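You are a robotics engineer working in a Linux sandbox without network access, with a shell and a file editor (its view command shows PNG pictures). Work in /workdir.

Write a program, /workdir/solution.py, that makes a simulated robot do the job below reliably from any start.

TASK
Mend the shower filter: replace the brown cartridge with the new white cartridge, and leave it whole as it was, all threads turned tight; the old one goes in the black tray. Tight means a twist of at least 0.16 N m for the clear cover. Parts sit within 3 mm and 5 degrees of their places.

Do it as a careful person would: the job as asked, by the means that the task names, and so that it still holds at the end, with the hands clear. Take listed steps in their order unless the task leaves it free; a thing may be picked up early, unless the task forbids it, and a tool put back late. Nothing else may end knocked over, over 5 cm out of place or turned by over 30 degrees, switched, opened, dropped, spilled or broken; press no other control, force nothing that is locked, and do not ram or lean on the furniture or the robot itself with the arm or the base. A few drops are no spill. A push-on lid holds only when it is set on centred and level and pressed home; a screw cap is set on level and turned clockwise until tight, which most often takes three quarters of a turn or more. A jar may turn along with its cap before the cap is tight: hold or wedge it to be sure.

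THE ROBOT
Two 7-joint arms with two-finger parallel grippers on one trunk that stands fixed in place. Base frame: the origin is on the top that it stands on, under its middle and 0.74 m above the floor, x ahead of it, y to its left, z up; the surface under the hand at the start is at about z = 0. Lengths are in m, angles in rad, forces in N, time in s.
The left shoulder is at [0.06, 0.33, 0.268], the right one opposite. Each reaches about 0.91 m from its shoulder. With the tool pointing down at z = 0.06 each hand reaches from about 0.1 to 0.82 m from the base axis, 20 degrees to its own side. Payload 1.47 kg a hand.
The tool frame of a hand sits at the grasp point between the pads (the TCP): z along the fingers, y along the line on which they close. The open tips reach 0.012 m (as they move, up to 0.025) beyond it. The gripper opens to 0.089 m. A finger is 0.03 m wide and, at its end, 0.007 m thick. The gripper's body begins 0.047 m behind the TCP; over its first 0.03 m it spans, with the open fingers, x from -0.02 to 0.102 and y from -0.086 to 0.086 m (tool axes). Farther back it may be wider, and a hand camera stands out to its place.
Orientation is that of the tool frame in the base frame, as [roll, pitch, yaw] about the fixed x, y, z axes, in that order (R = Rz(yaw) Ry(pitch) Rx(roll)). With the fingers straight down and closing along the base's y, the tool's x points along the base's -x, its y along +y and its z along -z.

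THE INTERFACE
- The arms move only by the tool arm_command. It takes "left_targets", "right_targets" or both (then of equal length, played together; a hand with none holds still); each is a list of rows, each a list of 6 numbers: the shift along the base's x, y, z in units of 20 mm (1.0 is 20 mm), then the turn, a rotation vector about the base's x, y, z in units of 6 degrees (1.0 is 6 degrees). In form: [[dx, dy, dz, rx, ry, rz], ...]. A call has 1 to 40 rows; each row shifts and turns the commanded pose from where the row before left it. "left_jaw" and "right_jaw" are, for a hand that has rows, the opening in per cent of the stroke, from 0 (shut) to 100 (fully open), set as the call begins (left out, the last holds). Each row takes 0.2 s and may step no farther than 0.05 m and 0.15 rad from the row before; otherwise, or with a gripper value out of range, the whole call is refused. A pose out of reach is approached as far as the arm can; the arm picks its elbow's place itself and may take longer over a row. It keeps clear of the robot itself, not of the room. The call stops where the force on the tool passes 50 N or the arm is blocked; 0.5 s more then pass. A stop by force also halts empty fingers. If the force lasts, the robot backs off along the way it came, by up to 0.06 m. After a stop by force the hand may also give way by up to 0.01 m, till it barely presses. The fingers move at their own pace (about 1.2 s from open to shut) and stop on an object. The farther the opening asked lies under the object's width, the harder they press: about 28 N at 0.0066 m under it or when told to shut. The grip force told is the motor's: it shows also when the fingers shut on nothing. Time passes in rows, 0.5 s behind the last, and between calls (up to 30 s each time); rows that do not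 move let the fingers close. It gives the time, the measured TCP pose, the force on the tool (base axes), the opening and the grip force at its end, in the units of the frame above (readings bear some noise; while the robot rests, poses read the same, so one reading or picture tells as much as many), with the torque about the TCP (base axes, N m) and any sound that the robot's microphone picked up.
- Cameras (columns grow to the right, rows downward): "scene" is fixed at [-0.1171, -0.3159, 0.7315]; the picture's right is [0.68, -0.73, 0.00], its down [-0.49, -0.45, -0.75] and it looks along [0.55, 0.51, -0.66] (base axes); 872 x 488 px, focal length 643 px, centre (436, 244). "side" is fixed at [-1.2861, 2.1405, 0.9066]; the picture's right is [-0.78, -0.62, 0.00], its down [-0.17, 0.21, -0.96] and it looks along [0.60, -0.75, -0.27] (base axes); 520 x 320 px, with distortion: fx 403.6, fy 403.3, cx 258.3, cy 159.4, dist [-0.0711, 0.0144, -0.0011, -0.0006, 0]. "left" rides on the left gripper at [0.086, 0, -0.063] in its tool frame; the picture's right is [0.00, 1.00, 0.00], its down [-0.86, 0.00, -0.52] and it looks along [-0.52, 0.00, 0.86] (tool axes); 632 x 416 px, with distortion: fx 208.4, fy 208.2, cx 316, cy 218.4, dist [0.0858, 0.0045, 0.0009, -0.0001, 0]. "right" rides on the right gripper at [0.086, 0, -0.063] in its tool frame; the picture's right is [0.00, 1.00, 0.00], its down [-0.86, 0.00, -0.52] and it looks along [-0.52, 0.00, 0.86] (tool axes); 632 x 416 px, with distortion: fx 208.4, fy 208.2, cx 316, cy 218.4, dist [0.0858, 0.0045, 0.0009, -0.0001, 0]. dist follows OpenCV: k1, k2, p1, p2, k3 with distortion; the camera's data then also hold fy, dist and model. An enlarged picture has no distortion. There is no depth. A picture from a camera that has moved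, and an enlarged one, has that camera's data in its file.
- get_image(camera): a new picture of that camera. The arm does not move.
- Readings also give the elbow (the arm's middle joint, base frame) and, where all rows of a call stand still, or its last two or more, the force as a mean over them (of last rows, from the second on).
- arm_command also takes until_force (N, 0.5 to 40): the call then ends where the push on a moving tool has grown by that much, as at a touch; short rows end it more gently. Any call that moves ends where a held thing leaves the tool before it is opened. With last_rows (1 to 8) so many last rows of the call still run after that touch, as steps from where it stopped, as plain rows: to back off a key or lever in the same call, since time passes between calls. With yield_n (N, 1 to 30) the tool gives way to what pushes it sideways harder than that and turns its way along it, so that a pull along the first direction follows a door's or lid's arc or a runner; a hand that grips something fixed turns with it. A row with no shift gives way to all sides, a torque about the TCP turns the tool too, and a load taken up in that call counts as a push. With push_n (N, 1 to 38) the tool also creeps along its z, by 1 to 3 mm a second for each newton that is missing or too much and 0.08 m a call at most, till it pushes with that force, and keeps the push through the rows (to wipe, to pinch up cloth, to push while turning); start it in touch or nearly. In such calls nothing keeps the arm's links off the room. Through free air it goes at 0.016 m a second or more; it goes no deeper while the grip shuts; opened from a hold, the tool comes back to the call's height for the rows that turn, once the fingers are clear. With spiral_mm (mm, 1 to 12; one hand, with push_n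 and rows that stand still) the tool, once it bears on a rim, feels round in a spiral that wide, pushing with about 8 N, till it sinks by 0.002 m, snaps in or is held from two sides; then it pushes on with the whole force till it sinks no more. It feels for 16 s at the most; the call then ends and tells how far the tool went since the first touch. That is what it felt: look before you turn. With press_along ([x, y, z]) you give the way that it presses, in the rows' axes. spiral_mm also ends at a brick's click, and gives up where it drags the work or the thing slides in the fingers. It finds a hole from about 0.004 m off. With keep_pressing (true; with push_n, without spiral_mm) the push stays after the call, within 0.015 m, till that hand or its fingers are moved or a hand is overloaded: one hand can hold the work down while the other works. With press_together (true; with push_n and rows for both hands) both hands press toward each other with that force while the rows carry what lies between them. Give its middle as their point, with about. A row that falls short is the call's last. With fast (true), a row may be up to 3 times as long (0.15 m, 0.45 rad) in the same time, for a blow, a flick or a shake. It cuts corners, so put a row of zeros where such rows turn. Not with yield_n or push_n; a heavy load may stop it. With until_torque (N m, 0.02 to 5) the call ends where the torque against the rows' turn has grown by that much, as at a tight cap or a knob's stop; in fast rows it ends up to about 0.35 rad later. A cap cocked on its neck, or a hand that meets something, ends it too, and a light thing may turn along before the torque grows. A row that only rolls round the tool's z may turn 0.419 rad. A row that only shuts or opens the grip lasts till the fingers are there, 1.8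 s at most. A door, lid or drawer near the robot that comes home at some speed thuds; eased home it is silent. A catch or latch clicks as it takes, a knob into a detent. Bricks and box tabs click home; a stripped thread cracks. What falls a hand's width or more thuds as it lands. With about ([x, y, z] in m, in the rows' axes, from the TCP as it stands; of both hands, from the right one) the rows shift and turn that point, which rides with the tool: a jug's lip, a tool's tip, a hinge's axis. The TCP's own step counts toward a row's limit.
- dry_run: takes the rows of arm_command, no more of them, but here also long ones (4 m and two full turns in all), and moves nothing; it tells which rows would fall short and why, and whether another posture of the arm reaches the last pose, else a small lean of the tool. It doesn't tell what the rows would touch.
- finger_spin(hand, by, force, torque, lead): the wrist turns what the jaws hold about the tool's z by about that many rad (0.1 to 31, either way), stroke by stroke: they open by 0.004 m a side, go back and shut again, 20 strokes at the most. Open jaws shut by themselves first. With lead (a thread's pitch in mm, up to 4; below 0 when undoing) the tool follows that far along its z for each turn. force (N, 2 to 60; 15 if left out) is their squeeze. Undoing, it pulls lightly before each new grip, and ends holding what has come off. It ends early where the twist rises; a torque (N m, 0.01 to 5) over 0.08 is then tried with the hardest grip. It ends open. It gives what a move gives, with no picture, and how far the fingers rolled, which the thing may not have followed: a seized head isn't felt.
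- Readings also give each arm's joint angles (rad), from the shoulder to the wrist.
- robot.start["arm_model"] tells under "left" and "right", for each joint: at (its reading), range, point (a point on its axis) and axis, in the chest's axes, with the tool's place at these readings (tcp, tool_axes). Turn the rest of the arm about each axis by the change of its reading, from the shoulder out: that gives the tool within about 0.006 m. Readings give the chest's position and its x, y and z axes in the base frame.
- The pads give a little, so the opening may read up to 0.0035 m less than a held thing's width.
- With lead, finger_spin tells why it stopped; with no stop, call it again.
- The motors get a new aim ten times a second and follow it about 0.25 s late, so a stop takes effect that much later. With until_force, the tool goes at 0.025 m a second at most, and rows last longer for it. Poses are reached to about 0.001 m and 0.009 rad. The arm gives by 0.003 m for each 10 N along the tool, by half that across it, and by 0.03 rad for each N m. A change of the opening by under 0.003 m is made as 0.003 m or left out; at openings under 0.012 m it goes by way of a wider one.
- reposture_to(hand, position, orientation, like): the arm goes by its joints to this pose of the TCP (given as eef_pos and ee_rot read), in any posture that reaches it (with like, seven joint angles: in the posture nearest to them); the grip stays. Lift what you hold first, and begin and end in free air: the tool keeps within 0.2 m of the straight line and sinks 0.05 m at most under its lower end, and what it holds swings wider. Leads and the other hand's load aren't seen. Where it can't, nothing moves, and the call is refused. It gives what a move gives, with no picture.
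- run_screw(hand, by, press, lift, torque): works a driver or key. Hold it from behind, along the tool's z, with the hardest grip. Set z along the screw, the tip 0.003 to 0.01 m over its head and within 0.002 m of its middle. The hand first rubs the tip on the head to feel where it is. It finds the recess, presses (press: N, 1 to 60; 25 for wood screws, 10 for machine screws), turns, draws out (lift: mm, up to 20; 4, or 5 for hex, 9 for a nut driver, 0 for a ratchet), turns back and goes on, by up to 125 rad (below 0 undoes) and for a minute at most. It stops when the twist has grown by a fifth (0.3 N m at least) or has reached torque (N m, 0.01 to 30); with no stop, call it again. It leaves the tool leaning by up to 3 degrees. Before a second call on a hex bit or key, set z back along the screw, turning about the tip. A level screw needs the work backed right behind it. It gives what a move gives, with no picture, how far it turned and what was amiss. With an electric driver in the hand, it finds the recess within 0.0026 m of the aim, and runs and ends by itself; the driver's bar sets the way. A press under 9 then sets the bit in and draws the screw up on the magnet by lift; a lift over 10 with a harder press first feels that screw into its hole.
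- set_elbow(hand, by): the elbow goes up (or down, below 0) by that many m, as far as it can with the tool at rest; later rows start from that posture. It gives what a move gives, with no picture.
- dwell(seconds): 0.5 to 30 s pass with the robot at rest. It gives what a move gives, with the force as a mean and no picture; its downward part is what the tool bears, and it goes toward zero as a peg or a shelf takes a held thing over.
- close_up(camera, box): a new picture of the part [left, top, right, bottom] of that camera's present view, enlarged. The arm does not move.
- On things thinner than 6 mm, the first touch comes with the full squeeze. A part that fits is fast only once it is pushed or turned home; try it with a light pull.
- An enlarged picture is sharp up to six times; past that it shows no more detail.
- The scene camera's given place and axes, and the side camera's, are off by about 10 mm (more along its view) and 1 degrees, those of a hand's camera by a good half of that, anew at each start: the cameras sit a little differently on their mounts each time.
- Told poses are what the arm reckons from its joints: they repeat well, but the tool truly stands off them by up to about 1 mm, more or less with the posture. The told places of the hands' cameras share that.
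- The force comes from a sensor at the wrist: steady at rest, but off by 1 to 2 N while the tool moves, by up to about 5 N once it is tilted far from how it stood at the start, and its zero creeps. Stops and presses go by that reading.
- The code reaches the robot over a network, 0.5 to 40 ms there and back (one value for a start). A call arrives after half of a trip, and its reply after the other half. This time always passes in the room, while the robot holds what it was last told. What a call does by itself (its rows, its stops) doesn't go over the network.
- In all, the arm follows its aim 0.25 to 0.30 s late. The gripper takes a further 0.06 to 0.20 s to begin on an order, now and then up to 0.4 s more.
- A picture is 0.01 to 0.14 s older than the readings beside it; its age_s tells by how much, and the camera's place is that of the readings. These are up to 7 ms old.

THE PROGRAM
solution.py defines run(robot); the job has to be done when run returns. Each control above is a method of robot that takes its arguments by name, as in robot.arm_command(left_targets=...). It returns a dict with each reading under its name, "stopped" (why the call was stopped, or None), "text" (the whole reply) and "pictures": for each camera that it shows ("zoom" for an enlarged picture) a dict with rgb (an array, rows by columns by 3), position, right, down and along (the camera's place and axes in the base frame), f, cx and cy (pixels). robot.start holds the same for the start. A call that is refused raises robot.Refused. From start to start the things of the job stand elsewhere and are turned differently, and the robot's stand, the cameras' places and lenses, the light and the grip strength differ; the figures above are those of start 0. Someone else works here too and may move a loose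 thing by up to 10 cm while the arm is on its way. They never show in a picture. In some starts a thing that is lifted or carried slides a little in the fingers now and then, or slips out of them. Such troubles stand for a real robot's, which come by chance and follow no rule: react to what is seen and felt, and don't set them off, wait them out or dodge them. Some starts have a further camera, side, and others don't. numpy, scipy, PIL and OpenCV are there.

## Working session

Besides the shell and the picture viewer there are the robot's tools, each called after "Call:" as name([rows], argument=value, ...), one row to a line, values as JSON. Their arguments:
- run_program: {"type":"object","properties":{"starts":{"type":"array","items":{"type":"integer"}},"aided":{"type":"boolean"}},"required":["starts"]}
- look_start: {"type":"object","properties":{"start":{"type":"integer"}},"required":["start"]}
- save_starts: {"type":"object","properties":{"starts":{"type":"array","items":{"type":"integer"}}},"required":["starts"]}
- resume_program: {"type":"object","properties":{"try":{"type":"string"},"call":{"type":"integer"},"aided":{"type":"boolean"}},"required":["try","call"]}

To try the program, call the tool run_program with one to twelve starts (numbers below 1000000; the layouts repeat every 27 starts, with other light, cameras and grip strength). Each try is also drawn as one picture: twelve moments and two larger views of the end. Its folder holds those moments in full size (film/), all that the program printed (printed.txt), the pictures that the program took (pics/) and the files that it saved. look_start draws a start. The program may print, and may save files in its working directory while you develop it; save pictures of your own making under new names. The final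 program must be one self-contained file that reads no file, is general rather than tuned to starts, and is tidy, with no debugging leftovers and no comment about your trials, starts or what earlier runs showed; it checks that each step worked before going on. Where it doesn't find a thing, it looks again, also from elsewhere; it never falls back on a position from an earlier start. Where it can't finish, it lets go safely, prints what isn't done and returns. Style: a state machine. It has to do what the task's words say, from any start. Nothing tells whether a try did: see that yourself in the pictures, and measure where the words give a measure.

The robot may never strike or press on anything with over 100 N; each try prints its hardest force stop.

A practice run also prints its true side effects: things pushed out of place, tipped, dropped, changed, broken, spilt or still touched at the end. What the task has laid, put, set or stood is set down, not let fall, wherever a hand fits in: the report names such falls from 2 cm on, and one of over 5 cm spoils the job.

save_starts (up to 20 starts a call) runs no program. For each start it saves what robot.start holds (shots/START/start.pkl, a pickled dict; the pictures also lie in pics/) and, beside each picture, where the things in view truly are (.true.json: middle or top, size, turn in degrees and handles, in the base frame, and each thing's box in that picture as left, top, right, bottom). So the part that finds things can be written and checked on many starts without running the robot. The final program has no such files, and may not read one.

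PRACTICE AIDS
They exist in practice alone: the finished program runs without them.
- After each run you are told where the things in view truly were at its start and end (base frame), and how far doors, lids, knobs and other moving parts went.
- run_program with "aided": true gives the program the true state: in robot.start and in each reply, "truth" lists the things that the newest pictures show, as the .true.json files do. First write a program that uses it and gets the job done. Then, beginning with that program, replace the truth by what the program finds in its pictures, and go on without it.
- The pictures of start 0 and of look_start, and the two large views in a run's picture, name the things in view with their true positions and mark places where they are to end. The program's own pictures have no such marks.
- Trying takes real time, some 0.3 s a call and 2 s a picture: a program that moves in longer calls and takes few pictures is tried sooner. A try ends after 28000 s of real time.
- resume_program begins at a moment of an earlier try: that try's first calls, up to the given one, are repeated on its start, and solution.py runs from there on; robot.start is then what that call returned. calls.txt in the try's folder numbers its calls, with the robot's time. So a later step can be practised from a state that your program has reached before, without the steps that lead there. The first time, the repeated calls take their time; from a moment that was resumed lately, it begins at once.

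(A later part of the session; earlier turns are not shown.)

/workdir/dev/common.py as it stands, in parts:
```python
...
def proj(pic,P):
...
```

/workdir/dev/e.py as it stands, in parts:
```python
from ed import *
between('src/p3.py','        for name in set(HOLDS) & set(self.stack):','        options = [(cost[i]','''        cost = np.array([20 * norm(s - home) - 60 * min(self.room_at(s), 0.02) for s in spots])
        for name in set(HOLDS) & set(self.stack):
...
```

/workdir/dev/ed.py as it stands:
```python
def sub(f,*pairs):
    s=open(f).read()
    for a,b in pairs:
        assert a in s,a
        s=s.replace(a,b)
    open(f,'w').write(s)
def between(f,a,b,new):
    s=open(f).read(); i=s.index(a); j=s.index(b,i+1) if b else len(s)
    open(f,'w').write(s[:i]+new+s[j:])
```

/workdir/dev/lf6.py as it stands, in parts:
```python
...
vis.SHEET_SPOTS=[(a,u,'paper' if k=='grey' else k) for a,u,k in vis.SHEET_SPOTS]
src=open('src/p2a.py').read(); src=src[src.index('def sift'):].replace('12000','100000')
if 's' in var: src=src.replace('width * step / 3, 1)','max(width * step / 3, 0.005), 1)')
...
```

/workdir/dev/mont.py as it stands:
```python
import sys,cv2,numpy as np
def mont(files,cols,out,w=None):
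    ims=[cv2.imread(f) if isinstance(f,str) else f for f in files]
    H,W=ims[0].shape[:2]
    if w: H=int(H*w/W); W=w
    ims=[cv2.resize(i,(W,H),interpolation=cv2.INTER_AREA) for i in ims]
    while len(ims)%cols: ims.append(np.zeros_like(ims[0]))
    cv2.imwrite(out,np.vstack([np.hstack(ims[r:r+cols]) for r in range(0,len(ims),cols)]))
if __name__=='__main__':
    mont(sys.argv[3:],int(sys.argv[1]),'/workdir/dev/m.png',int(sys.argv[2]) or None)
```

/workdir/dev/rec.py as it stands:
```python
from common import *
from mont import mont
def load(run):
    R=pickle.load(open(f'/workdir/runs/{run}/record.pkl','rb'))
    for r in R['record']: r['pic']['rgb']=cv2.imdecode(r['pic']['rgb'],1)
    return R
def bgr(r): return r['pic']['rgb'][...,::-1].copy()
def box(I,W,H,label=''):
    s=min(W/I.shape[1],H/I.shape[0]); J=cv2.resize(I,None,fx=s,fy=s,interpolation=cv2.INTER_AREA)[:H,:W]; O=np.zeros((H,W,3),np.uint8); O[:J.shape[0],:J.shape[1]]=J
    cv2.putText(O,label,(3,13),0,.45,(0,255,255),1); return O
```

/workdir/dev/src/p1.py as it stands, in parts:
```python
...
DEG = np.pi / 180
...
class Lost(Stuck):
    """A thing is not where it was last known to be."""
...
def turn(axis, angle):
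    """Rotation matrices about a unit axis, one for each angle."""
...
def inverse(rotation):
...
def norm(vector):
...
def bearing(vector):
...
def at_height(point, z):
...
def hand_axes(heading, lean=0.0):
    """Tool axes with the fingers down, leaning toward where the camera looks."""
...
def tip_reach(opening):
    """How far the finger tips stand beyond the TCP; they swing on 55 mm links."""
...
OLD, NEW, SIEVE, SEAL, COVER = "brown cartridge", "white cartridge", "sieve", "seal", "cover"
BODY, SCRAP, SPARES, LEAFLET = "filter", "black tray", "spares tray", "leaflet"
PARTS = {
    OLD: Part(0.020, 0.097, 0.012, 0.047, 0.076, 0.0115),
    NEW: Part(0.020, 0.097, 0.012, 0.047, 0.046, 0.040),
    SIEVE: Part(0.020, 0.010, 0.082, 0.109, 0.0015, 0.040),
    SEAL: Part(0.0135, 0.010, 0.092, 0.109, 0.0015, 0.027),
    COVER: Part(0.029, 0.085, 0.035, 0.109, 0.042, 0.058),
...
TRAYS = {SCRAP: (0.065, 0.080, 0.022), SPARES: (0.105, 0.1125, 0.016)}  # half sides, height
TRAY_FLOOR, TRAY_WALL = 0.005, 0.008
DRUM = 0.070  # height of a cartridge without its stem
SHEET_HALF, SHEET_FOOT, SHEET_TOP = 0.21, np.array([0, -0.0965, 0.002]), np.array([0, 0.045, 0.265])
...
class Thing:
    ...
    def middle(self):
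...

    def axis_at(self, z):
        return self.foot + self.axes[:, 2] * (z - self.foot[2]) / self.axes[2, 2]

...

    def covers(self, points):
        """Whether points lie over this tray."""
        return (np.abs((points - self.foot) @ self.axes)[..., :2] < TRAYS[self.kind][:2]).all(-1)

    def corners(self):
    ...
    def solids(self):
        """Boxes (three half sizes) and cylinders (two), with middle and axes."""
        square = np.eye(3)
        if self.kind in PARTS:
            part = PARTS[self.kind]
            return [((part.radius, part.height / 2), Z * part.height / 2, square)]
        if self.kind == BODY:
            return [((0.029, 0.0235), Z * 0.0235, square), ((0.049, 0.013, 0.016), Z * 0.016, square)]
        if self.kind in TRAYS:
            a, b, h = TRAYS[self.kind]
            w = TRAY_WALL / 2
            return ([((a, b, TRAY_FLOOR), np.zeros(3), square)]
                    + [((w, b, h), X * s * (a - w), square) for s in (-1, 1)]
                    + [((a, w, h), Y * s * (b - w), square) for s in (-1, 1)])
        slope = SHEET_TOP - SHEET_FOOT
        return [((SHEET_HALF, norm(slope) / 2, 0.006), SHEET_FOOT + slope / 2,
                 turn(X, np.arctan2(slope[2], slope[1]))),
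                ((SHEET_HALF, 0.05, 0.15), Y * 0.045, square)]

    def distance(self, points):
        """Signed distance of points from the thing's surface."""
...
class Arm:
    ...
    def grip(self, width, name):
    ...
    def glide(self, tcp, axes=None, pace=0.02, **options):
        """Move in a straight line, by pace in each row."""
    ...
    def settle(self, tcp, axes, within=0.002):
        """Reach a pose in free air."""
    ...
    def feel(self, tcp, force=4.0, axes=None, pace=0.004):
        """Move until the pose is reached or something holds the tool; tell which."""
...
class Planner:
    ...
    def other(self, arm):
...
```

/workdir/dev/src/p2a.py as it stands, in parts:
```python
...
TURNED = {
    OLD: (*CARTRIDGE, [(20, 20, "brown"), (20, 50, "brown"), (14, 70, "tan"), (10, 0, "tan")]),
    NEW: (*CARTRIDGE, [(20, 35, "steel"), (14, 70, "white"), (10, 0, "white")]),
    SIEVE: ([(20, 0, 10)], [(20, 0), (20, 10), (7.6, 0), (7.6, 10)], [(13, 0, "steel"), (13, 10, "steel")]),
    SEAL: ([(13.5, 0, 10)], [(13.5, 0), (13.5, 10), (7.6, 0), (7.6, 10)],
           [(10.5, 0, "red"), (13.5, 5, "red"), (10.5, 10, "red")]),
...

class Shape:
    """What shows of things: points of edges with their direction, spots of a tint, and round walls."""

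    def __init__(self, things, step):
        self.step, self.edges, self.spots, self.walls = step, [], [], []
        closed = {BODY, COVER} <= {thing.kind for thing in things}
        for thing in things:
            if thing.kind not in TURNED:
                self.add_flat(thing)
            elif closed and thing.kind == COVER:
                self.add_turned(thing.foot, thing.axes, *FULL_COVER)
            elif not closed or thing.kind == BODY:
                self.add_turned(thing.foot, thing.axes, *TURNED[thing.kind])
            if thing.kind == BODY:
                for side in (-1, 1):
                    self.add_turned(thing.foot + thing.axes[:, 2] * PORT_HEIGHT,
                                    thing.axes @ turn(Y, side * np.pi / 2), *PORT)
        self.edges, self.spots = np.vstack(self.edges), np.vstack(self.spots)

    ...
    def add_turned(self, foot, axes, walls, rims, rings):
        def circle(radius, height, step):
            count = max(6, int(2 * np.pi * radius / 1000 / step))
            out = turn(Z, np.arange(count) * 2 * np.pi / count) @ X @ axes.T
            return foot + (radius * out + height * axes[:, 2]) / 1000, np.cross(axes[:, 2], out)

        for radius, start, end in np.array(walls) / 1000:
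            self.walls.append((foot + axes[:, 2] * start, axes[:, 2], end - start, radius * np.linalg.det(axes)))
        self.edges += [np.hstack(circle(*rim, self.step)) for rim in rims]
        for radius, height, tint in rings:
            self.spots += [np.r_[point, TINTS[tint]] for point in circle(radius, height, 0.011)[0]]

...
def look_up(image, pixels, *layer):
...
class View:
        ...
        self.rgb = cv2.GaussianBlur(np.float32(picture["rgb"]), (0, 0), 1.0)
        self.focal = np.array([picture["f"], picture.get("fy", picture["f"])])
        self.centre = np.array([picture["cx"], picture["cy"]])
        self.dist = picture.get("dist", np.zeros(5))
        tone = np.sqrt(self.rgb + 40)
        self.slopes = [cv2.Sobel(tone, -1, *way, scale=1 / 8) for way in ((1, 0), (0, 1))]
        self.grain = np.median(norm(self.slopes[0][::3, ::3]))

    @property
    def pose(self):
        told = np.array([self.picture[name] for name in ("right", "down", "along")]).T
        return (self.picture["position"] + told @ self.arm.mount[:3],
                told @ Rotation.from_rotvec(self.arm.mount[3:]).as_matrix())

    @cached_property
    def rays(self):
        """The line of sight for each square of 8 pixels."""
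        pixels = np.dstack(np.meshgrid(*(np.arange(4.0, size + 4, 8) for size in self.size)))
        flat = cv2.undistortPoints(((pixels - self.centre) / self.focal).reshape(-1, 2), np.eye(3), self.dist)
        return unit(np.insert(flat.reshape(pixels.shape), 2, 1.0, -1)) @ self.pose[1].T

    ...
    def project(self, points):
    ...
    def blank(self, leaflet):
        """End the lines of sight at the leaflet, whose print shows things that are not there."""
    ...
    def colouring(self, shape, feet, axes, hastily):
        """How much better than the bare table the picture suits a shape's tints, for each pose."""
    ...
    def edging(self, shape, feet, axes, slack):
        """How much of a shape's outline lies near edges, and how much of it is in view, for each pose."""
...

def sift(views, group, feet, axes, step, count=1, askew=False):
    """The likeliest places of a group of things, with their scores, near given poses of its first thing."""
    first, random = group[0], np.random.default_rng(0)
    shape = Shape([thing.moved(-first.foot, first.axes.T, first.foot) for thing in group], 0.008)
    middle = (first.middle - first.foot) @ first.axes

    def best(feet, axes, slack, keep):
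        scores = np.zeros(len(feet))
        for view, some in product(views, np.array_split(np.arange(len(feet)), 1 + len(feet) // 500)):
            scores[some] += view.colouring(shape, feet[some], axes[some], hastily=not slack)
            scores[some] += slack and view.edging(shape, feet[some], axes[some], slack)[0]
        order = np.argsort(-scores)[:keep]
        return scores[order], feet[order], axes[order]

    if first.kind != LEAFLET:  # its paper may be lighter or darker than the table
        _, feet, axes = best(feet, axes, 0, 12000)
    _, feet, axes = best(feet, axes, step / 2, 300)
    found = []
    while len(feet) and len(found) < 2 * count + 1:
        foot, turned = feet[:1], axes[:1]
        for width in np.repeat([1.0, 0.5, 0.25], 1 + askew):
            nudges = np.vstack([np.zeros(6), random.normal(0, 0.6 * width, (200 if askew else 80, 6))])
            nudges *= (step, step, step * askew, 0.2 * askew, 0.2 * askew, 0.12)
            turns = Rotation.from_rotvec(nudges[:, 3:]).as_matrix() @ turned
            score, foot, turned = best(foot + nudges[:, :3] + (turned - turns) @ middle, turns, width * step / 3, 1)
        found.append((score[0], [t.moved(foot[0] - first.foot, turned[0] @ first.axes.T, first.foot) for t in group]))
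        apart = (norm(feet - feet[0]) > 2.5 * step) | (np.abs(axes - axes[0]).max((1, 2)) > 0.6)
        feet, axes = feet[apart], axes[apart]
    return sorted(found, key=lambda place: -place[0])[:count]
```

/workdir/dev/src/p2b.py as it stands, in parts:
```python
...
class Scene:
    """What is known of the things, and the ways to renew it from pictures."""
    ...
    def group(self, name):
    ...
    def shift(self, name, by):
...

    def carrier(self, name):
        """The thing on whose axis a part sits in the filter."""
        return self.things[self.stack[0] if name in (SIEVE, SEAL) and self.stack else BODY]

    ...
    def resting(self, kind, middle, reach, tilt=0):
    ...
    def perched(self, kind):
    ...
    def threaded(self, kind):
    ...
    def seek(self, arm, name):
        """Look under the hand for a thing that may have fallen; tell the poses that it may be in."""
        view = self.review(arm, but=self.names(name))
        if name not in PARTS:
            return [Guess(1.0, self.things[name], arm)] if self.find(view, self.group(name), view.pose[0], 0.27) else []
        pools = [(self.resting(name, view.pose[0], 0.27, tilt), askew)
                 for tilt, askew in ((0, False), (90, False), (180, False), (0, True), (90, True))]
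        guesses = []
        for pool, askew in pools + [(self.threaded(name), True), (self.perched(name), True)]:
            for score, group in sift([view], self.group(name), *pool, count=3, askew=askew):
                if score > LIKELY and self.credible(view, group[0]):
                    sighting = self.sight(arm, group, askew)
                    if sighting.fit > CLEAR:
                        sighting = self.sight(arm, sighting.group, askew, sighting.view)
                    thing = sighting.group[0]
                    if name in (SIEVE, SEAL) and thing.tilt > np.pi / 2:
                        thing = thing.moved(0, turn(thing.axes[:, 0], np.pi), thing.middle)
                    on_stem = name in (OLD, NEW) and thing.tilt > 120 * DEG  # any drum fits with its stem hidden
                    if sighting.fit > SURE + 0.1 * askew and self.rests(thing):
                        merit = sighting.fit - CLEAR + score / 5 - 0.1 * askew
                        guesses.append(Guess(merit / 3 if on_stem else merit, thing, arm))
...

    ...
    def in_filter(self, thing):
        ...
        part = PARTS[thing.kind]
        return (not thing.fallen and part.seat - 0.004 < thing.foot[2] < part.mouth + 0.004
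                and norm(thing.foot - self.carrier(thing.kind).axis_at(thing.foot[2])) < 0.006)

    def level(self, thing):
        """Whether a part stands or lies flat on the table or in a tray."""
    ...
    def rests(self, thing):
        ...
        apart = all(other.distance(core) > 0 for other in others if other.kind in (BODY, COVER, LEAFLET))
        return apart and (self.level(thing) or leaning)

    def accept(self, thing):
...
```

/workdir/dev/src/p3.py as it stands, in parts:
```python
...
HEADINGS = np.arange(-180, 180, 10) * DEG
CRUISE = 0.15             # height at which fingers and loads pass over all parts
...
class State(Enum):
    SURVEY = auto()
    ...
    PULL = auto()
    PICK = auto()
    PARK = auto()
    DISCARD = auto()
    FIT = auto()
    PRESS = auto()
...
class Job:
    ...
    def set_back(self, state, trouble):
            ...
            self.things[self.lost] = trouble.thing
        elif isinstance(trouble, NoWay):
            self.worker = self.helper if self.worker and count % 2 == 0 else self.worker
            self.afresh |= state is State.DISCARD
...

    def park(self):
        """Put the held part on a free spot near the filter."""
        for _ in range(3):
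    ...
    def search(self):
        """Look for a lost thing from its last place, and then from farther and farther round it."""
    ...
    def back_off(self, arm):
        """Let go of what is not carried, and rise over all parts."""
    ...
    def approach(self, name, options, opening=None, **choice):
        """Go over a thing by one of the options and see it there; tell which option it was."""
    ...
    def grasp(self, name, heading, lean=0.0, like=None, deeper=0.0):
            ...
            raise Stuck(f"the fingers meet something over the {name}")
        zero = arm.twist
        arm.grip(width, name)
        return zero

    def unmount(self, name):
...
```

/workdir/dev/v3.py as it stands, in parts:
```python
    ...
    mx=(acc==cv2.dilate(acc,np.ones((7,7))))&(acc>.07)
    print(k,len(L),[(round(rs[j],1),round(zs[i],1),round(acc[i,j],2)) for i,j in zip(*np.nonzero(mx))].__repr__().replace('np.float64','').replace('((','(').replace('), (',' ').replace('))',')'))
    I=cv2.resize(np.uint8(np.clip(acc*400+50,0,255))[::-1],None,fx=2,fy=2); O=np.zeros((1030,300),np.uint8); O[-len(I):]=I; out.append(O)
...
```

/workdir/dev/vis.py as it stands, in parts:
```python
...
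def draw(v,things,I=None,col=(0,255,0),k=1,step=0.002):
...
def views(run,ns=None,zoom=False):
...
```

```bash
cd /workdir; awk '/INJECTED/{f=1} f' runs/041_start2711/log.txt | grep -E "  T |STATE|^pull|grasp|V sight fit 0.[6-9]|inspect" | sed 's/  */ /g; s/ q \[[^]]*\]//' | cut -c1-170 | uniq | head -50
```

```text
STATE discard brown cartridge left cpu 72
STATE recover brown cartridge left cpu 72
STATE search brown cartridge left cpu 72
 T brown cartridge [0.311, 0.156, 0.085] -30.0 17
 V sight fit 0.72 brown e[ 1.4 2. -2.3] tilt 16/17 
 V sight fit 0.73 brown e[ 1.5 1.6 -1.9] tilt 16/17 
 V sight fit 0.69 brown e[ 1.4 2.2 -2.9] tilt 16/17 
 V sight fit 0.73 brown e[ 1.6 1.4 -1.7] tilt 16/17 
 V sight fit 0.72 brown e[ 1.5 2.4 -2.1] tilt 17/17 
 V sight fit 0.72 brown e[ 1.6 1.8 -1.5] tilt 17/17 
 V sight fit 0.66 brown e[ -7.6 40.6 -24.3] tilt 131/17 
 V sight fit 0.68 brown e[ -7.7 39.8 -24.5] tilt 131/17 
 V sight fit 0.62 brown e[ 1. 12.6 -0.3] tilt 45/17 
 V sight fit 0.71 brown e[2.3 8.6 4.5] tilt 45/17 
 V sight fit 0.78 brown e[ 0. -0.2 -1. ] tilt 18/17 
 V sight fit 0.76 brown e[-0.1 -0.1 -0.9] tilt 18/17 
 V sight fit 0.80 brown e[ 0.1 -0.1 -0.8] tilt 18/17 
 V sight fit 0.81 brown e[ 0. -0.2 -0.9] tilt 18/17 
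 V sight fit 0.79 brown e[ 0. -0.1 -0.7] tilt 18/17 
 V sight fit 0.78 brown e[ 0. -0.1 -0.8] tilt 18/17 
 V sight fit 0.65 brown e[ -6.5 -26.6 -21.3] tilt 156/17 
 V sight fit 0.81 brown e[ 0.3 0.4 -0.8] tilt 17/17 
 V sight fit 0.81 brown e[ 0.2 0.5 -0.6] tilt 18/17 
 V sight fit 0.81 brown e[ 0.3 0.5 -0.7] tilt 18/17 
 V sight fit 0.80 brown e[ 0.3 0.4 -0.6] tilt 18/17 
 V sight fit 0.60 brown e[ -9.3 10.4 -16.3] tilt 13/17 
STATE pull brown cartridge left cpu 92
 V sight fit 0.87 sieve e[ 0.4 -1. -0. ] tilt 0/0 
 #331 grasp/spread/jaw/rest l t 435.6 [0.3071 0.1682 0.1796] F [0.2 0.4 0.5] Mz 0.0 w 0.0332 0.0 
 #332 pull/grasp/feel/glide l t 438.3 [0.3058 0.1676 0.1386] F [-0.1 0.4 0.5] Mz 0.0 w 0.0332 0.1 
 #333 grasp/grip/jaw/rest l t 439.6 [0.3058 0.1677 0.1385] F [-0.1 0.8 0.4] Mz 0.0 w 0.0 21.3 
pull: the left hand has no proper grip on the brown cartridge
STATE recover brown cartridge left cpu 94
STATE pull brown cartridge left cpu 94
 #349 grasp/spread/jaw/rest l t 472.2 [0.3059 0.1666 0.1796] F [0.2 0.6 0.8] Mz 0.0 w 0.0341 0.0 
 #350 pull/grasp/settle/glide l t 472.9 [0.3074 0.1686 0.1797] F [0. 0.7 0.5] Mz 0.01 w 0.0341 0.1 
 #351 pull/grasp/feel/glide l t 475.6 [0.308 0.1685 0.1383] F [0.1 1. 1. ] Mz 0.0 w 0.0341 0.0 
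 #352 grasp/grip/jaw/rest l t 477.0 [0.308 0.1685 0.1382] F [-0.1 0.8 0.9] Mz 0.0 w 0.0 22.7 
pull: the left hand has no proper grip on the brown cartridge
STATE recover brown cartridge left cpu 96
STATE pull brown cartridge left cpu 96
 #369 grasp/spread/jaw/rest l t 510.0 [0.3072 0.1683 0.1798] F [0.3 0.6 0.5] Mz 0.0 w 0.0341 0.0 
 #370 pull/grasp/settle/glide l t 510.8 [0.3062 0.1731 0.18 ] F [0.1 0.4 0.8] Mz 0.0 w 0.0341 0.1 
 #371 pull/grasp/feel/glide l t 513.3 [0.307 0.1723 0.139 ] F [0.1 0.8 0.2] Mz -0.01 w 0.0341 0.0 
 #372 grasp/grip/jaw/rest l t 514.6 [0.3071 0.1722 0.1401] F [0.4 0.6 0.7] Mz -0.01 w 0.0 22.6 
pull: the left hand has no proper grip on the brown cartridge
STATE recover brown cartridge left cpu 98
STATE search brown cartridge left cpu 98
 V sight fit 0.70 brown e[-0.4 0.7 -0.3] tilt 18/17 
 V sight fit 0.82 brown e[ 0.1 -0.1 -0.4] tilt 17/17 
```

```bash
cd /workdir; sed -n 830,880p runs/041_start2708/log.txt | grep -v close_up | sed 's/  */ /g; s/ q \[[^]]*\]//' | cut -c1-130 | head -34; cat dev/l2.py; cd dev; python3 l2.py 041_start2708 469 483 493 502
```

```text
STATE recover sieve left cpu 107
 #466 recover/back_off/jaw/rest l t 594.7 [0.3927 0.1583 0.1754] F [-0.4 -0.9 0.7] Mz 0.0 w 0.0179 0.1 
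STATE search sieve left cpu 107
 #467 search/look_from/travel/swing l t 595.6 [0.3931 0.1595 0.2202] F [ 0. -0.9 1.2] Mz 0.01 w 0.0179 0.1 
 #468 search/spread/jaw/rest l t 597.4 [0.393 0.1595 0.2197] F [-0.2 -0.6 0.9] Mz 0.01 w 0.089 0.1 
 T steel sieve [0.554, 0.495, 0.005] 157.0 0
 #469 search/seek/review/look get_image
 V sift 8281 0.34 0.30 0.29 sieve e[-341.1 -369.3 -0. ] tilt 0/0
 V sight fit 0.14 sieve e[-345.8 -363.8 -0. ] tilt 0/0 
 V sight fit 0.18 sieve e[-349.4 -365.5 -0. ] tilt 0/0 
 V sight fit 0.27 sieve e[-170.9 -311.3 -0. ] tilt 0/0 
 V sift 89304 0.48 0.48 0.43 sieve e[-357.5 -356.4 15. ] tilt 90/0
 V sift 8281 0.33 0.28 0.28 sieve e[-345.7 -369.6 0. ] tilt 180/0
 V sight fit 0.16 sieve e[-349.3 -365.6 0. ] tilt 180/0 
 V sight fit 0.25 sieve e[-171.8 -311.6 0. ] tilt 180/0 
 V sight fit 0.17 sieve e[-354.7 -368.4 0. ] tilt 180/0 
 V sift 8281 0.42 0.41 0.40 sieve e[-170.9 -314.5 11.1] tilt 24/0
 V sight fit 0.33 sieve e[-170.3 -308. 26.8] tilt 21/0 
 V sight fit 0.22 sieve e[-366.1 -378.8 -3.9] tilt 35/0 
 V sight fit 0.31 sieve e[-169.6 -309.9 10.4] tilt 10/0 
 V sift 89304 0.56 0.56 0.52 sieve e[-357.6 -357.7 12.6] tilt 86/0
 V sift 10 0.51 0.31 0.21 sieve e[-172.4 -311.9 74.7] tilt 25/0
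 V sight fit 0.71 sieve e[-172. -312.6 71. ] tilt 21/0 
 V sight fit 0.71 sieve e[-172. -312.6 70.9] tilt 20/0 
 V sight fit 0.49 sieve e[-173.3 -306.3 86.8] tilt 22/0 
 V sight fit 0.48 sieve e[-173.7 -306. 87.8] tilt 22/0 
 V sight fit 0.38 sieve e[-173.1 -308.6 98. ] tilt 11/0 
 V sight fit 0.39 sieve e[-173. -308.7 97.2] tilt 11/0 
 V sift 100000 0.76 0.76 0.76 sieve e[-123.2 -340.5 125.1] tilt 65/0
 #482 search/look_from/travel/swing l t 606.5 [0.3818 0.183 0.2204] F [-0.4 -0.9 1. ] Mz 0.0 w 0.089 0.0 
 #483 search/seek/review/look get_image
 V sift 8281 0.28 0.24 0.23 sieve e[-168.1 -301. -0. ] tilt 0/0
 V sight fit 0.28 sieve e[-164. -305.7 -0. ] tilt 0/0 
 V sight fit 0.18 sieve e[-159.5 -287.2 -0. ] tilt 0/0 
from rec import *
import sys
R=load(sys.argv[1]); N={r['n']:r for r in R['record']}
mont([box(bgr(N[int(i)]),632,416,str(i)) for i in sys.argv[2:]],min(3,len(sys.argv)-2),'m.png')
```

View /workdir/dev/m.png

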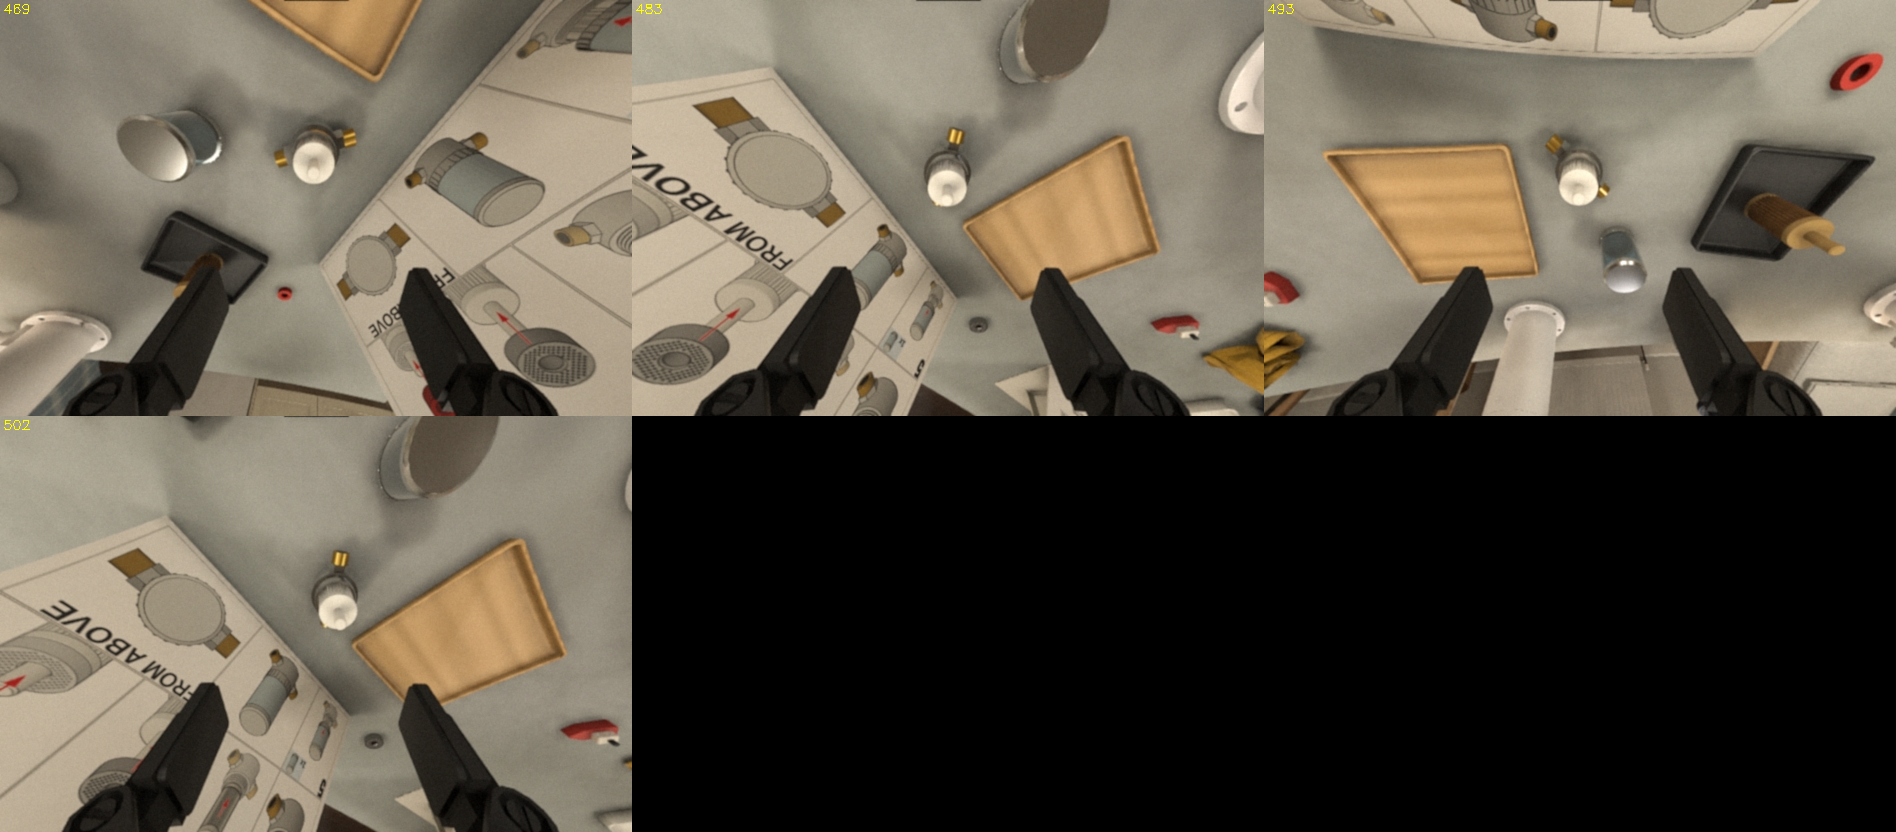

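```bash
cd /workdir; for s in 2712 2713 2718; do echo == $s; tac runs/041_start$s/log.txt | awk '{print} /INJECTED/{exit}' | tac | grep -E "  T |get_image|V sight fit 0.[5-9]" | sed 's/  */ /g; s/ q \[[^]]*\]//; s/search\/seek\/review\/look get_image//' | cut -c1-90 | uniq | head -14 | tr '\n' ';'; echo; done; cd dev; python3 - <<'E'
from rec import *
ims=[]
for run,k in (('041_start2712','cover'),('041_start2713','brown cartridge'),('041_start2718','cover')):
    R=load(run); c=np.array(R['record'][-1]['truth'][k]['centre'])
    rs=[r for r in R['record'] if not r['zoom'] and 'search' in r['who'] and r['truth'][k] and np.linalg.norm(np.array(r['truth'][k]['centre'])-c)<0.01]
    rs=sorted(rs,key=lambda r:np.linalg.norm(proj(r['pic'],c)-(316,180)))[:2]
    for r in rs:
        x,y=np.clip(proj(r['pic'],c).astype(int),(100,75),(532,341)); ims.append(box(bgr(r)[y-75:y+75,x-100:x+100],400,300,run[9:]+' #%d'%r['n']))
mont(ims,3,'m.png')
E
```

```text
== 2712
 T white cartridge [0.286, 0.311, 0.054] -92.0 0; T clear cover [0.324, 0.279, 0.04] 140.0 99; #99 ; V sight fit 0.75 white e[-0.3 -0.6 -0.5] tilt 0/0 ; #116 ; #121 ; #135 ; #144 ; #164 ; #170 ; #180 ; #189 ; V sight fit 0.50 cover e[ 188.1 -315.7 36. ] tilt 36/99 ; V sight fit 0.57 cover e[ 35.3 -301.3 10.4] tilt 80/99 ;
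== 2713
 T brown cartridge [0.474, 0.087, 0.02] -166.0 90; #263 ; V sight fit 0.74 brown e[ 0.4 -1.2 -0. ] tilt 90/90 ; V sight fit 0.51 brown e[-6.1 24.1 -0. ] tilt 90/90 ; V sight fit 0.52 brown e[-6.1 24. -0. ] tilt 90/90 ; V sight fit 0.54 brown e[-5.7 24.4 -1.6] tilt 91/90 ; V sight fit 0.75 brown e[ 1. -0.2 -2.6] tilt 91/90 ; V sight fit 0.75 brown e[ 0.9 -0.2 -2.5] tilt 91/90 ; V sight fit 0.77 brown e[ 0.8 -0.4 -2.4] tilt 91/90 ; V sight fit 0.77 brown e[ 0.8 -0.4 -2.4] tilt 90/90 ; #286 ; V sight fit 0.74 brown e[ 0.2 -0.7 -0. ] tilt 90/90 ; V sight fit 0.74 brown e[ 0.2 -0.6 -0. ] tilt 90/90 ; V sight fit 0.51 brown e[-6. 25.8 -0. ] tilt 90/90 ;
== 2718
 T clear cover [0.458, 0.174, 0.029] 4.0 90; #487 ; V sight fit 0.65 cover e[-0.2 -0.3 0. ] tilt 90/90 ; V sight fit 0.66 cover e[-0.3 -0.4 0. ] tilt 90/90 ; V sight fit 0.65 cover e[-0.4 -0.6 0. ] tilt 90/90 ; V sight fit 0.65 cover e[-0.2 -0.4 0. ] tilt 90/90 ; V sight fit 0.56 cover e[ 2.5 2.3 -5.2] tilt 91/90 ; V sight fit 0.63 cover e[ 1.2 1.2 -3.4] tilt 91/90 ; V sight fit 0.61 cover e[ 0.8 0.7 -2.5] tilt 90/90 ; V sight fit 0.63 cover e[-0. -0.2 -1.2] tilt 91/90 ; V sight fit 0.65 cover e[-0.3 -0.5 -0.9] tilt 91/90 ; V sight fit 0.64 cover e[ 0. -0.2 -1.3] tilt 91/90 ; #510 ; V sight fit 0.56 cover e[-1.2 0.4 0. ] tilt 90/90 ;
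```

View /workdir/dev/m.png

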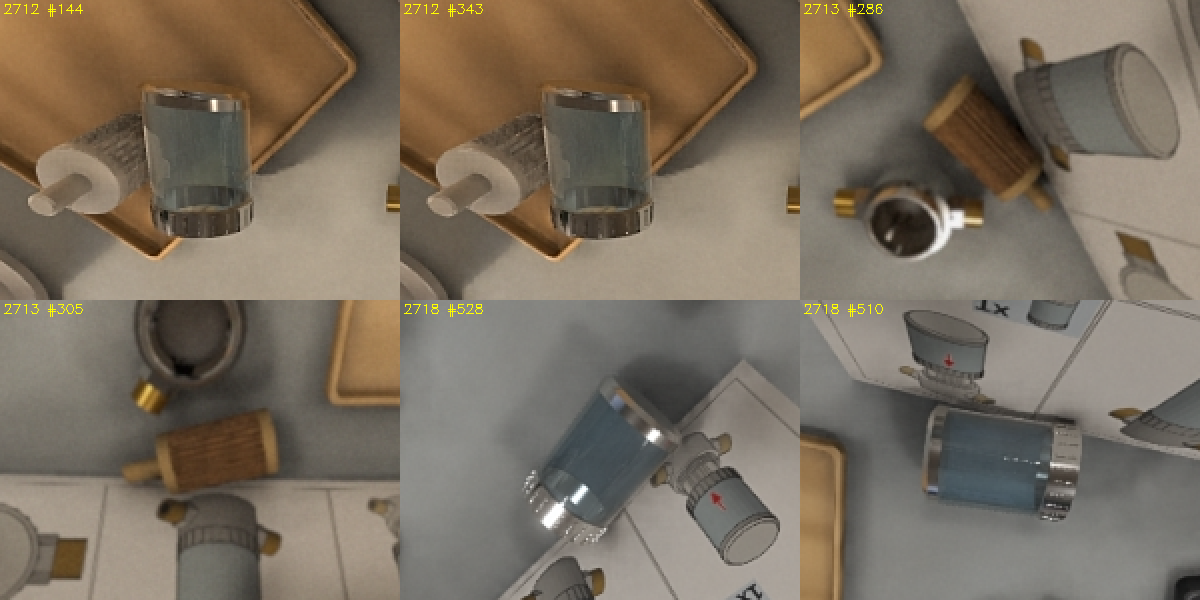

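```bash
cd /workdir/dev; cat > k1.py <<'E'
from vis import *
import vis
run='041_start2712'
for r,a,v in views(run,ns=[99,116,121,135,144,164]):
    sc=Scene([a]); sc.things.update({k:Thing(k,*x) for k,x in r['things'].items()}); sc.stack+=r['stack']; v.blank(sc.things[LEAFLET])
    c=np.array(r['truth'][COVER]['centre'])
    axes=turn(Z,np.arange(0,360,3)*DEG)@turn(Y,99*DEG); feet=c-axes[:,:,2]*0.0425
    sh=Shape([Thing(COVER,np.zeros(3))],0.008)
    e,share=v.edging(sh,feet,axes,0.002); i=np.argmax(e)
    print(r['n'],'head',3*i,'edge %.2f share %.2f col %.2f hasty %.2f'%(e[i],share[i],v.colouring(sh,feet,axes,False)[i],v.colouring(sh,feet,axes,True)[i]),'tint',look_up(v.tints,v.project(c[None])).round(2), 'dist',norm((c-v.pose[0])[:2]).round(2))
    pool=sc.resting(COVER,v.pose[0],0.27,90)
    h=np.concatenate([v.colouring(sh,pool[0][s],pool[1][s],True) for s in np.array_split(np.arange(len(pool[0])),100)]); print('   cut',np.sort(h)[-12000].round(3),np.sort(h)[-30000].round(3))
    print('  ',[(round(s,2),(1000*(g[0].middle-c)).round()) for s,g in sift([v],sc.group(COVER),*pool,count=3,askew=True)])
E
python3 k1.py | sed 's/np.float64//g; s/array//g'
```

```text
99 head 42 edge 0.57 share 1.00 col -0.19 hasty -0.07 tint [[-0.12  0.07 -0.05]] dist 0.23
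   cut 0.002 0.0
   [((0.61), ([ -1.,  -0., -14.])), ((0.6), ([ -2.,  -1., -15.])), ((0.47), ([-33.,  -7., -15.]))]
116 head 54 edge 0.13 share 0.41 col -0.24 hasty -0.15 tint [[ 0.11 -0.13 -0.1 ]] dist 0.13
   cut 0.005 0.0
   [((0.37), ([177., -30.,  -2.])), ((0.35), ([203., -28.,  -2.])), ((0.31), ([246., -25., -14.]))]
121 head 42 edge 0.52 share 0.93 col -0.12 hasty 0.03 tint [[-0.12  0.06  0.08]] dist 0.14
   cut 0.005 0.0
   [((0.63), ([-9., 13.,  3.])), ((0.62), ([ -3.,  -6., -10.])), ((0.61), ([ -7.,  -9., -20.]))]
135 head 42 edge 0.38 share 0.65 col -0.28 hasty -0.13 tint [[-0.11  0.01 -0.17]] dist 0.35
   cut 0.008 0.0
   [((0.29), ([296., 356.,  -5.])), ((0.29), ([296., 350.,  -8.])), ((0.23), ([320., 366., -13.]))]
144 head 45 edge 0.53 share 1.00 col -0.08 hasty 0.06 tint [[-0.11  0.03 -0.11]] dist 0.16
   cut 0.0 0.0
   [((0.76), ([-17.,  -2., -24.])), ((0.73), ([-14.,  -2., -14.])), ((0.69), ([-23.,   2., -11.]))]
164 head 0 edge 0.00 share 0.00 col 0.00 hasty 0.00 tint [[ 0.22 -0.78 -0.23]] dist 0.23
   cut 0.0 0.0
   [((0.36), ([  58., -292.,   21.])), ((0.34), ([  33., -303.,    9.])), ((0.3), ([  46., -285.,   -1.]))]
```

```bash
cd /workdir; grep -A42 "#99 search" runs/041_start2712/log.txt | grep -E "V si" | sed 's/  */ /g' | cut -c1-90; grep -A50 "#144 search" runs/041_start2712/log.txt | grep -E "V si" | sed 's/  */ /g' | cut -c1-90 | head -22
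```

```text
 V sift 1849 0.76 0.48 0.37 0.29 white e[ 0.8 0.5 -0.5] tilt 0/0
 V sight fit 0.75 white e[-0.3 -0.6 -0.5] tilt 0/0 
 V sift 8281 0.24 0.20 0.17 cover e[-15.9 -13.8 7.5] tilt 0/99
 V sight fit 0.16 cover e[-16.3 -15.3 7.5] tilt 0/99 
 V sift 89304 0.59 0.44 0.43 cover e[ 5.9 5.8 -6. ] tilt 90/99
 V sight fit 0.38 cover e[ 6. 4. -6.] tilt 90/99 
 V sight fit 0.37 cover e[ 5.8 3.9 -6. ] tilt 90/99 
 V sight fit 0.21 cover e[-11.4 -8.5 -6. ] tilt 90/99 
 V sight fit 0.23 cover e[-13.5 -8.9 -6. ] tilt 90/99 
 V sift 8281 0.42 0.32 0.30 cover e[-12.9 -10.1 7.5] tilt 180/99
 V sight fit 0.19 cover e[ -9.8 -12.5 7.5] tilt 180/99 
 V sight fit 0.10 cover e[ -4.5 -31.5 2.5] tilt 180/99 
 V sight fit 0.31 cover e[ 84.7 152.4 7.5] tilt 180/99 
 V sift 8281 0.29 0.28 0.21 cover e[-15.8 -6.8 11.5] tilt 12/99
 V sight fit 0.21 cover e[-13.9 -6.5 6.8] tilt 20/99 
 V sight fit 0.21 cover e[-14.5 -8.3 4.8] tilt 14/99 
 V sight fit 0.21 cover e[-31.7 7.1 1.3] tilt 12/99 
 V sift 89304 0.61 0.60 0.47 cover e[ -0.6 -0.2 -13.7] tilt 90/99
 V sight fit 0.37 cover e[ 1.2 -0.8 -7.3] tilt 90/99 
 V sight fit 0.36 cover e[ 1.3 -0.6 -7.1] tilt 90/99 
 V sight fit 0.36 cover e[ 1.3 -0.8 -7.1] tilt 90/99 
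 V sight fit 0.36 cover e[ 1.7 -0.3 -6.5] tilt 90/99 
 V sight fit 0.37 cover e[-29.5 -8.4 -14.4] tilt 92/99 
 V sight fit 0.37 cover e[-29.2 -7.3 -12.7] tilt 91/99 
 V sift 26 0.10 0.09 0.08 cover e[ 100.8 -141.3 75. ] tilt 10/99
 V sift 100000 0.35 0.34 0.33 cover e[ 54.9 -152.6 89.5] tilt 142/99
 V sight fit 0.47 cover e[ 58.5 -150. 93.2] tilt 143/99 
 V sift 8281 0.30 0.29 0.27 cover e[-18.2 25.8 7.5] tilt 0/99
 V sight fit 0.16 cover e[-23.2 18.4 7.5] tilt 0/99 
 V sight fit 0.14 cover e[-6.5 0.3 7.5] tilt 0/99 
 V sight fit 0.17 cover e[-5.4 6.3 7.5] tilt 0/99 
 V sift 89304 0.56 0.56 0.48 cover e[-11.7 3.6 -6. ] tilt 90/99
 V sight fit 0.34 cover e[-4.4 -1.7 -6. ] tilt 90/99 
 V sight fit 0.19 cover e[-18.6 -4.5 -6. ] tilt 90/99 
 V sight fit 0.15 cover e[-12. 0.1 -11. ] tilt 90/99 
 V sift 8281 0.52 0.44 0.41 cover e[-12.5 4.6 7.5] tilt 180/99
 V sight fit 0.20 cover e[-5.2 6.4 7.5] tilt 180/99 
 V sight fit 0.20 cover e[-4.9 6.5 7.5] tilt 180/99 
 V sight fit 0.19 cover e[-9.8 14.6 7.5] tilt 180/99 
 V sift 8281 0.39 0.37 0.34 cover e[-7.3 -0.9 17. ] tilt 24/99
 V sight fit 0.19 cover e[0.6 1.3 2.9] tilt 26/99 
 V sight fit 0.18 cover e[-31.7 25.8 -18.6] tilt 21/99 
 V sight fit 0.15 cover e[-14.9 22.7 14.4] tilt 19/99 
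 V sift 89304 0.76 0.73 0.69 cover e[-16.9 -1.6 -24.4] tilt 74/99
 V sight fit 0.20 cover e[-20.4 -7.9 -29.6] tilt 75/99 
 V sight fit 0.44 cover e[-10.3 -4. -11.7] tilt 74/99 
 V sight fit 0.45 cover e[-7.6 -2.6 -7.5] tilt 78/99 
 V sight fit 0.30 cover e[-26.2 4.7 -18.7] tilt 90/99 
 V sift 26 0.08 0.08 0.07 cover e[ 97.8 -140.2 96.6] tilt 12/99
```

```bash
cd /workdir/dev; cp -r src src_v2; python3 - <<'E'
from ed import *
sub('src/p1.py',
('''        if self.kind in PARTS:
            part = PARTS[self.kind]
            return [((part.radius, part.height / 2), Z * part.height / 2, square)]
''','''        if self.kind in PARTS:
            part = PARTS[self.kind]
            sizes = [(part.radius, DRUM), (STEM, part.height)] if self.kind in (OLD, NEW) else [(part.radius, part.height)]
            return [((radius, height / 2), Z * height / 2, square) for radius, height in sizes]
'''),
('DRUM = 0.070  # height of a cartridge without its stem','DRUM, STEM = 0.070, 0.006  # height of a cartridge without its stem, and the stem\'s radius'),
('''    def axis_at(self, z):''','''    @property
    def top(self):
        return 2 * self.middle[2] - self.bottom

    def axis_at(self, z):'''),
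('''    def covers(self, points):
        """Whether points lie over this tray."""
        return (np.abs((points - self.foot) @ self.axes)[..., :2] < TRAYS[self.kind][:2]).all(-1)
''','''    def covers(self, points, inset=0.0):
        """Whether points lie over this tray."""
        return (np.abs((points - self.foot) @ self.axes)[..., :2] + inset < TRAYS[self.kind][:2]).all(-1)
'''))
sub('src/p2a.py',
('''def sift(views, group, feet, axes, step, count=1, askew=False):
    """The likeliest places of a group of things, with their scores, near given poses of its first thing."""
''','''def sift(views, group, feet, axes, step, count=1, askew=False, ground=None):
    """The likeliest places of a group of things, with their scores, near given poses of its first thing.

    With askew it may also tilt, and with ground, which gives the height under points, it rests on that.
    """
'''),
('''        scores = np.zeros(len(feet))
        for view, some in product(views, np.array_split(np.arange(len(feet)), 1 + len(feet) // 500)):
''','''        scores, feet = np.zeros(len(feet)), feet.copy()
        for view, some in product(views, np.array_split(np.arange(len(feet)), 1 + len(feet) // 500)):
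            if ground and slack:
                skin = np.vstack(shape.skin) @ inverse(axes[some]) + feet[some, None]
                feet[some, 2] += (ground(skin) - skin[..., 2]).max(1)
'''),
('''"""What shows of things: points of edges with their direction, spots of a tint, and round walls."""''',
 '''"""What shows of things: points of edges with their direction, spots of a tint, round walls and points on them."""'''),
('self.step, self.edges, self.spots, self.walls = step, [], [], []','self.step, self.edges, self.spots, self.walls, self.skin = step, [], [], [], []'),
('''        self.edges += [np.hstack(circle(*rim, self.step)) for rim in rims]
''','''        self.skin += [circle(radius, height, 0.008)[0] for radius, start, end in walls
                      for height in np.linspace(start, end, 2 + int((end - start) / 8))]
        self.edges += [np.hstack(circle(*rim, self.step)) for rim in rims]
'''))
E
grep -n "Shape(" src/*.py | wc -l
```

```text
7
```

```bash
cd /workdir/dev; python3 - <<'E'
from ed import *
sub('src/p2a.py',
('''"""What shows of things: points of edges with their direction, spots of a tint, round walls and points on them."""''','''"""What shows of things: points of edges with their direction, spots of a tint, and round walls."""'''),
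('self.step, self.edges, self.spots, self.walls, self.skin = step, [], [], [], []','self.step, self.edges, self.spots, self.walls = step, [], [], []'),
('''        self.skin += [circle(radius, height, 0.008)[0] for radius, start, end in walls
                      for height in np.linspace(start, end, 2 + int((end - start) / 8))]
''',''),
('''                skin = np.vstack(shape.skin) @ inverse(axes[some]) + feet[some, None]
                feet[some, 2] += (ground(skin) - skin[..., 2]).max(1)
''','''                points = skin(first.kind) @ inverse(axes[some]) + feet[some, None]
                feet[some, 2] += (ground(points) - points[..., 2]).max(1)
'''),
('''class Shape:
''','''def skin(kind):
    """Points all over the walls of a turned part, in its own axes."""
    ring = turn(Z, np.arange(20) * np.pi / 10) @ X
    return np.vstack([radius * ring + height * Z for radius, start, end in TURNED[kind][0]
                      for height in np.linspace(start, end, 2 + int((end - start) / 8))]) / 1000


class Shape:
'''))
sub('src/p2b.py',
('''    def carrier(self, name):''','''    def ground(self, points):
        """The height of the table, or of a tray's floor or rim, under points."""
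        return sum(height * self.things[name].covers(points)
                   - (height - TRAY_FLOOR) * self.things[name].covers(points, TRAY_WALL)
                   for name, (_, _, height) in TRAYS.items())

    def carrier(self, name):'''),
('''        pools = [(self.resting(name, view.pose[0], 0.27, tilt), askew)
''','''        pools = [(self.resting(name, view.pose[0], 0.27, tilt), askew, self.ground if askew else None)
'''),
('''        for pool, askew in pools + [(self.threaded(name), True), (self.perched(name), True)]:
            for score, group in sift([view], self.group(name), *pool, count=3, askew=askew):
''','''        for pool, askew, ground in pools + [(self.threaded(name), True, None), (self.perched(name), True, None)]:
            for score, group in sift([view], self.group(name), *pool, count=3, askew=askew, ground=ground):
'''),
('''        return (not thing.fallen and part.seat - 0.004 < thing.foot[2] < part.mouth + 0.004
''','''        return (not thing.fallen and thing.tilt * part.height < 0.009 and part.seat - 0.004 < thing.foot[2] < part.mouth + 0.004
'''),
('''        return apart and (self.level(thing) or leaning)
''','''        sunk = any(other.distance(points).min() < -0.005 for other in others if other.kind in (OLD, NEW))
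        return apart and not sunk and (self.level(thing) or leaning)
'''))
sub('src/p3.py',
('''    PICK = auto()
''','''    PICK = auto()
    DRAW = auto()
'''),
('''        elif isinstance(trouble, NoWay):
''','''        elif isinstance(trouble, NoWay) and state is State.PICK and self.things[self.part].top < 0.08 and count <= 5:
            return State.DRAW
        elif isinstance(trouble, NoWay):
'''),
('''    def park(self):
''','''    def draw(self):
        """Roll or slide a low part into the open with the finger tips, so that there is room to grip it."""
        arm, name, thing = self.arm, self.part, self.things[self.part]
        rolls, others = np.sin(thing.tilt) > 0.8, [other for other in self.things.values() if other is not thing]
        ways = turn(Z, bearing(thing.axes[:, 2]) + np.array([-1, 1]) * np.pi / 2 if rolls else HEADINGS) @ X
        way = max(ways, key=lambda way: min(other.distance(at_height(thing.middle + 0.01 * way, 0.04)) for other in others))
        starts = list(product((-0.008, 0, 0.008), bearing(way) + HEADINGS[::18 if rolls else 3]))

        def poses(ahead, heading):
            part = self.things[name]
            tcp = at_height(part.foot + part.axes[:, 2] * min(PARTS[name].height, DRUM) / 2, part.top + tip_reach(0.012))
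            return [(tcp + ahead * way + Z * rise, hand_axes(heading)) for rise in (CRUISE - part.top, 0)]

        index = self.approach(name, lambda: [poses(*start) for start in starts], 0.012,
                              bias=[500 * abs(ahead + 0.008 * rolls) for ahead, _ in starts])
        over, (tcp, _) = poses(*starts[index])
        arm.settle(*over)
        if arm.feel(tcp - 0.012 * Z, 3.0):
            raise Lost(self.things[name], "is not under the fingers")
        stroke = 2 * (0.014 - starts[index][0]) if rolls else 0.025
        arm.glide(arm.tcp + stroke * way, pace=0.003, push_n=4)
        self.back_off(arm)
        self.scene.shift(name, stroke * way / (1 + rolls))
        return State.DECIDE

    def park(self):
'''),
('''        zero = arm.twist
        arm.grip(width, name)
        return zero
''','''        zero = arm.twist
        arm.grip(width, name)
        return zero
'''))
E
grep -n "zero" src/p3.py
```

```text
219:        zero = self.clamp_cover(self.sweep()[0])
222:            if step >= 3 and zero - arm.twist < 0.15:
236:            zero = self.regrip(low, undone)
244:                if zero - arm.push < 2.5:
398:        zero = self.clamp_cover(min(high, (low + high) / 2 + 0.7))
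402:            arm.rows([step, step, np.zeros(6)], push_n=FIRM_PUSH, keep_pressing=True)
403:            twists = sorted([*twists, arm.twist - zero - THREAD_DRAG])
485:        run = max(np.split(clear, np.flatnonzero(np.diff(clear) > 1) + 1), key=len)
499:                                   other_q=np.zeros(7), opening=HOLDS[name][1] + 0.022, touching=touching)
620:        zero = arm.twist
622:        return zero
689:        zero = self.take_cover(heading, deeper=0.015)
692:        return zero
703:        zero = arm.push
705:        return zero
```

```bash
cd /workdir; python3 - <<'E'
import re,glob,collections
W=collections.defaultdict(list)
for f in glob.glob('runs/0[34]*/log.txt'):
    st=None; z=None; last=None; prev=None
    for l in open(f):
        if l.startswith('STATE'): st=' '.join(l.split()[1:3])
        m=re.search(r'#\d+ (\S+) .* F \[(.*?)\]',l)
        if m:
            fz=float(m.group(2).split()[2])
            if 'grasp/grip' in m.group(1): z=prev
            if 'lift/rise' in m.group(1): last=fz
            prev=fz
        if 'lift/inspect' in l and st.startswith('pick') and z is not None: W[st].append(round(z-last,1))
for k,v in W.items(): v.sort(); print(k,len(v),v[:3],v[len(v)//2],v[-4:])
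E
```

```text
pick sieve 40 [-0.4, 0.0, 0.0] 0.3 [0.6, 0.7, 1.0, 3.9]
pick white 19 [0.2, 0.5, 0.5] 0.8 [1.1, 1.1, 1.2, 1.3]
pick seal 17 [-0.2, -0.1, -0.1] 0.2 [0.5, 0.5, 0.6, 0.7]
pick cover 19 [0.4, 0.5, 0.7] 0.9 [1.1, 1.2, 1.4, 1.5]
pick brown 3 [0.8, 1.0, 1.3] 1.0 [0.8, 1.0, 1.3]
```

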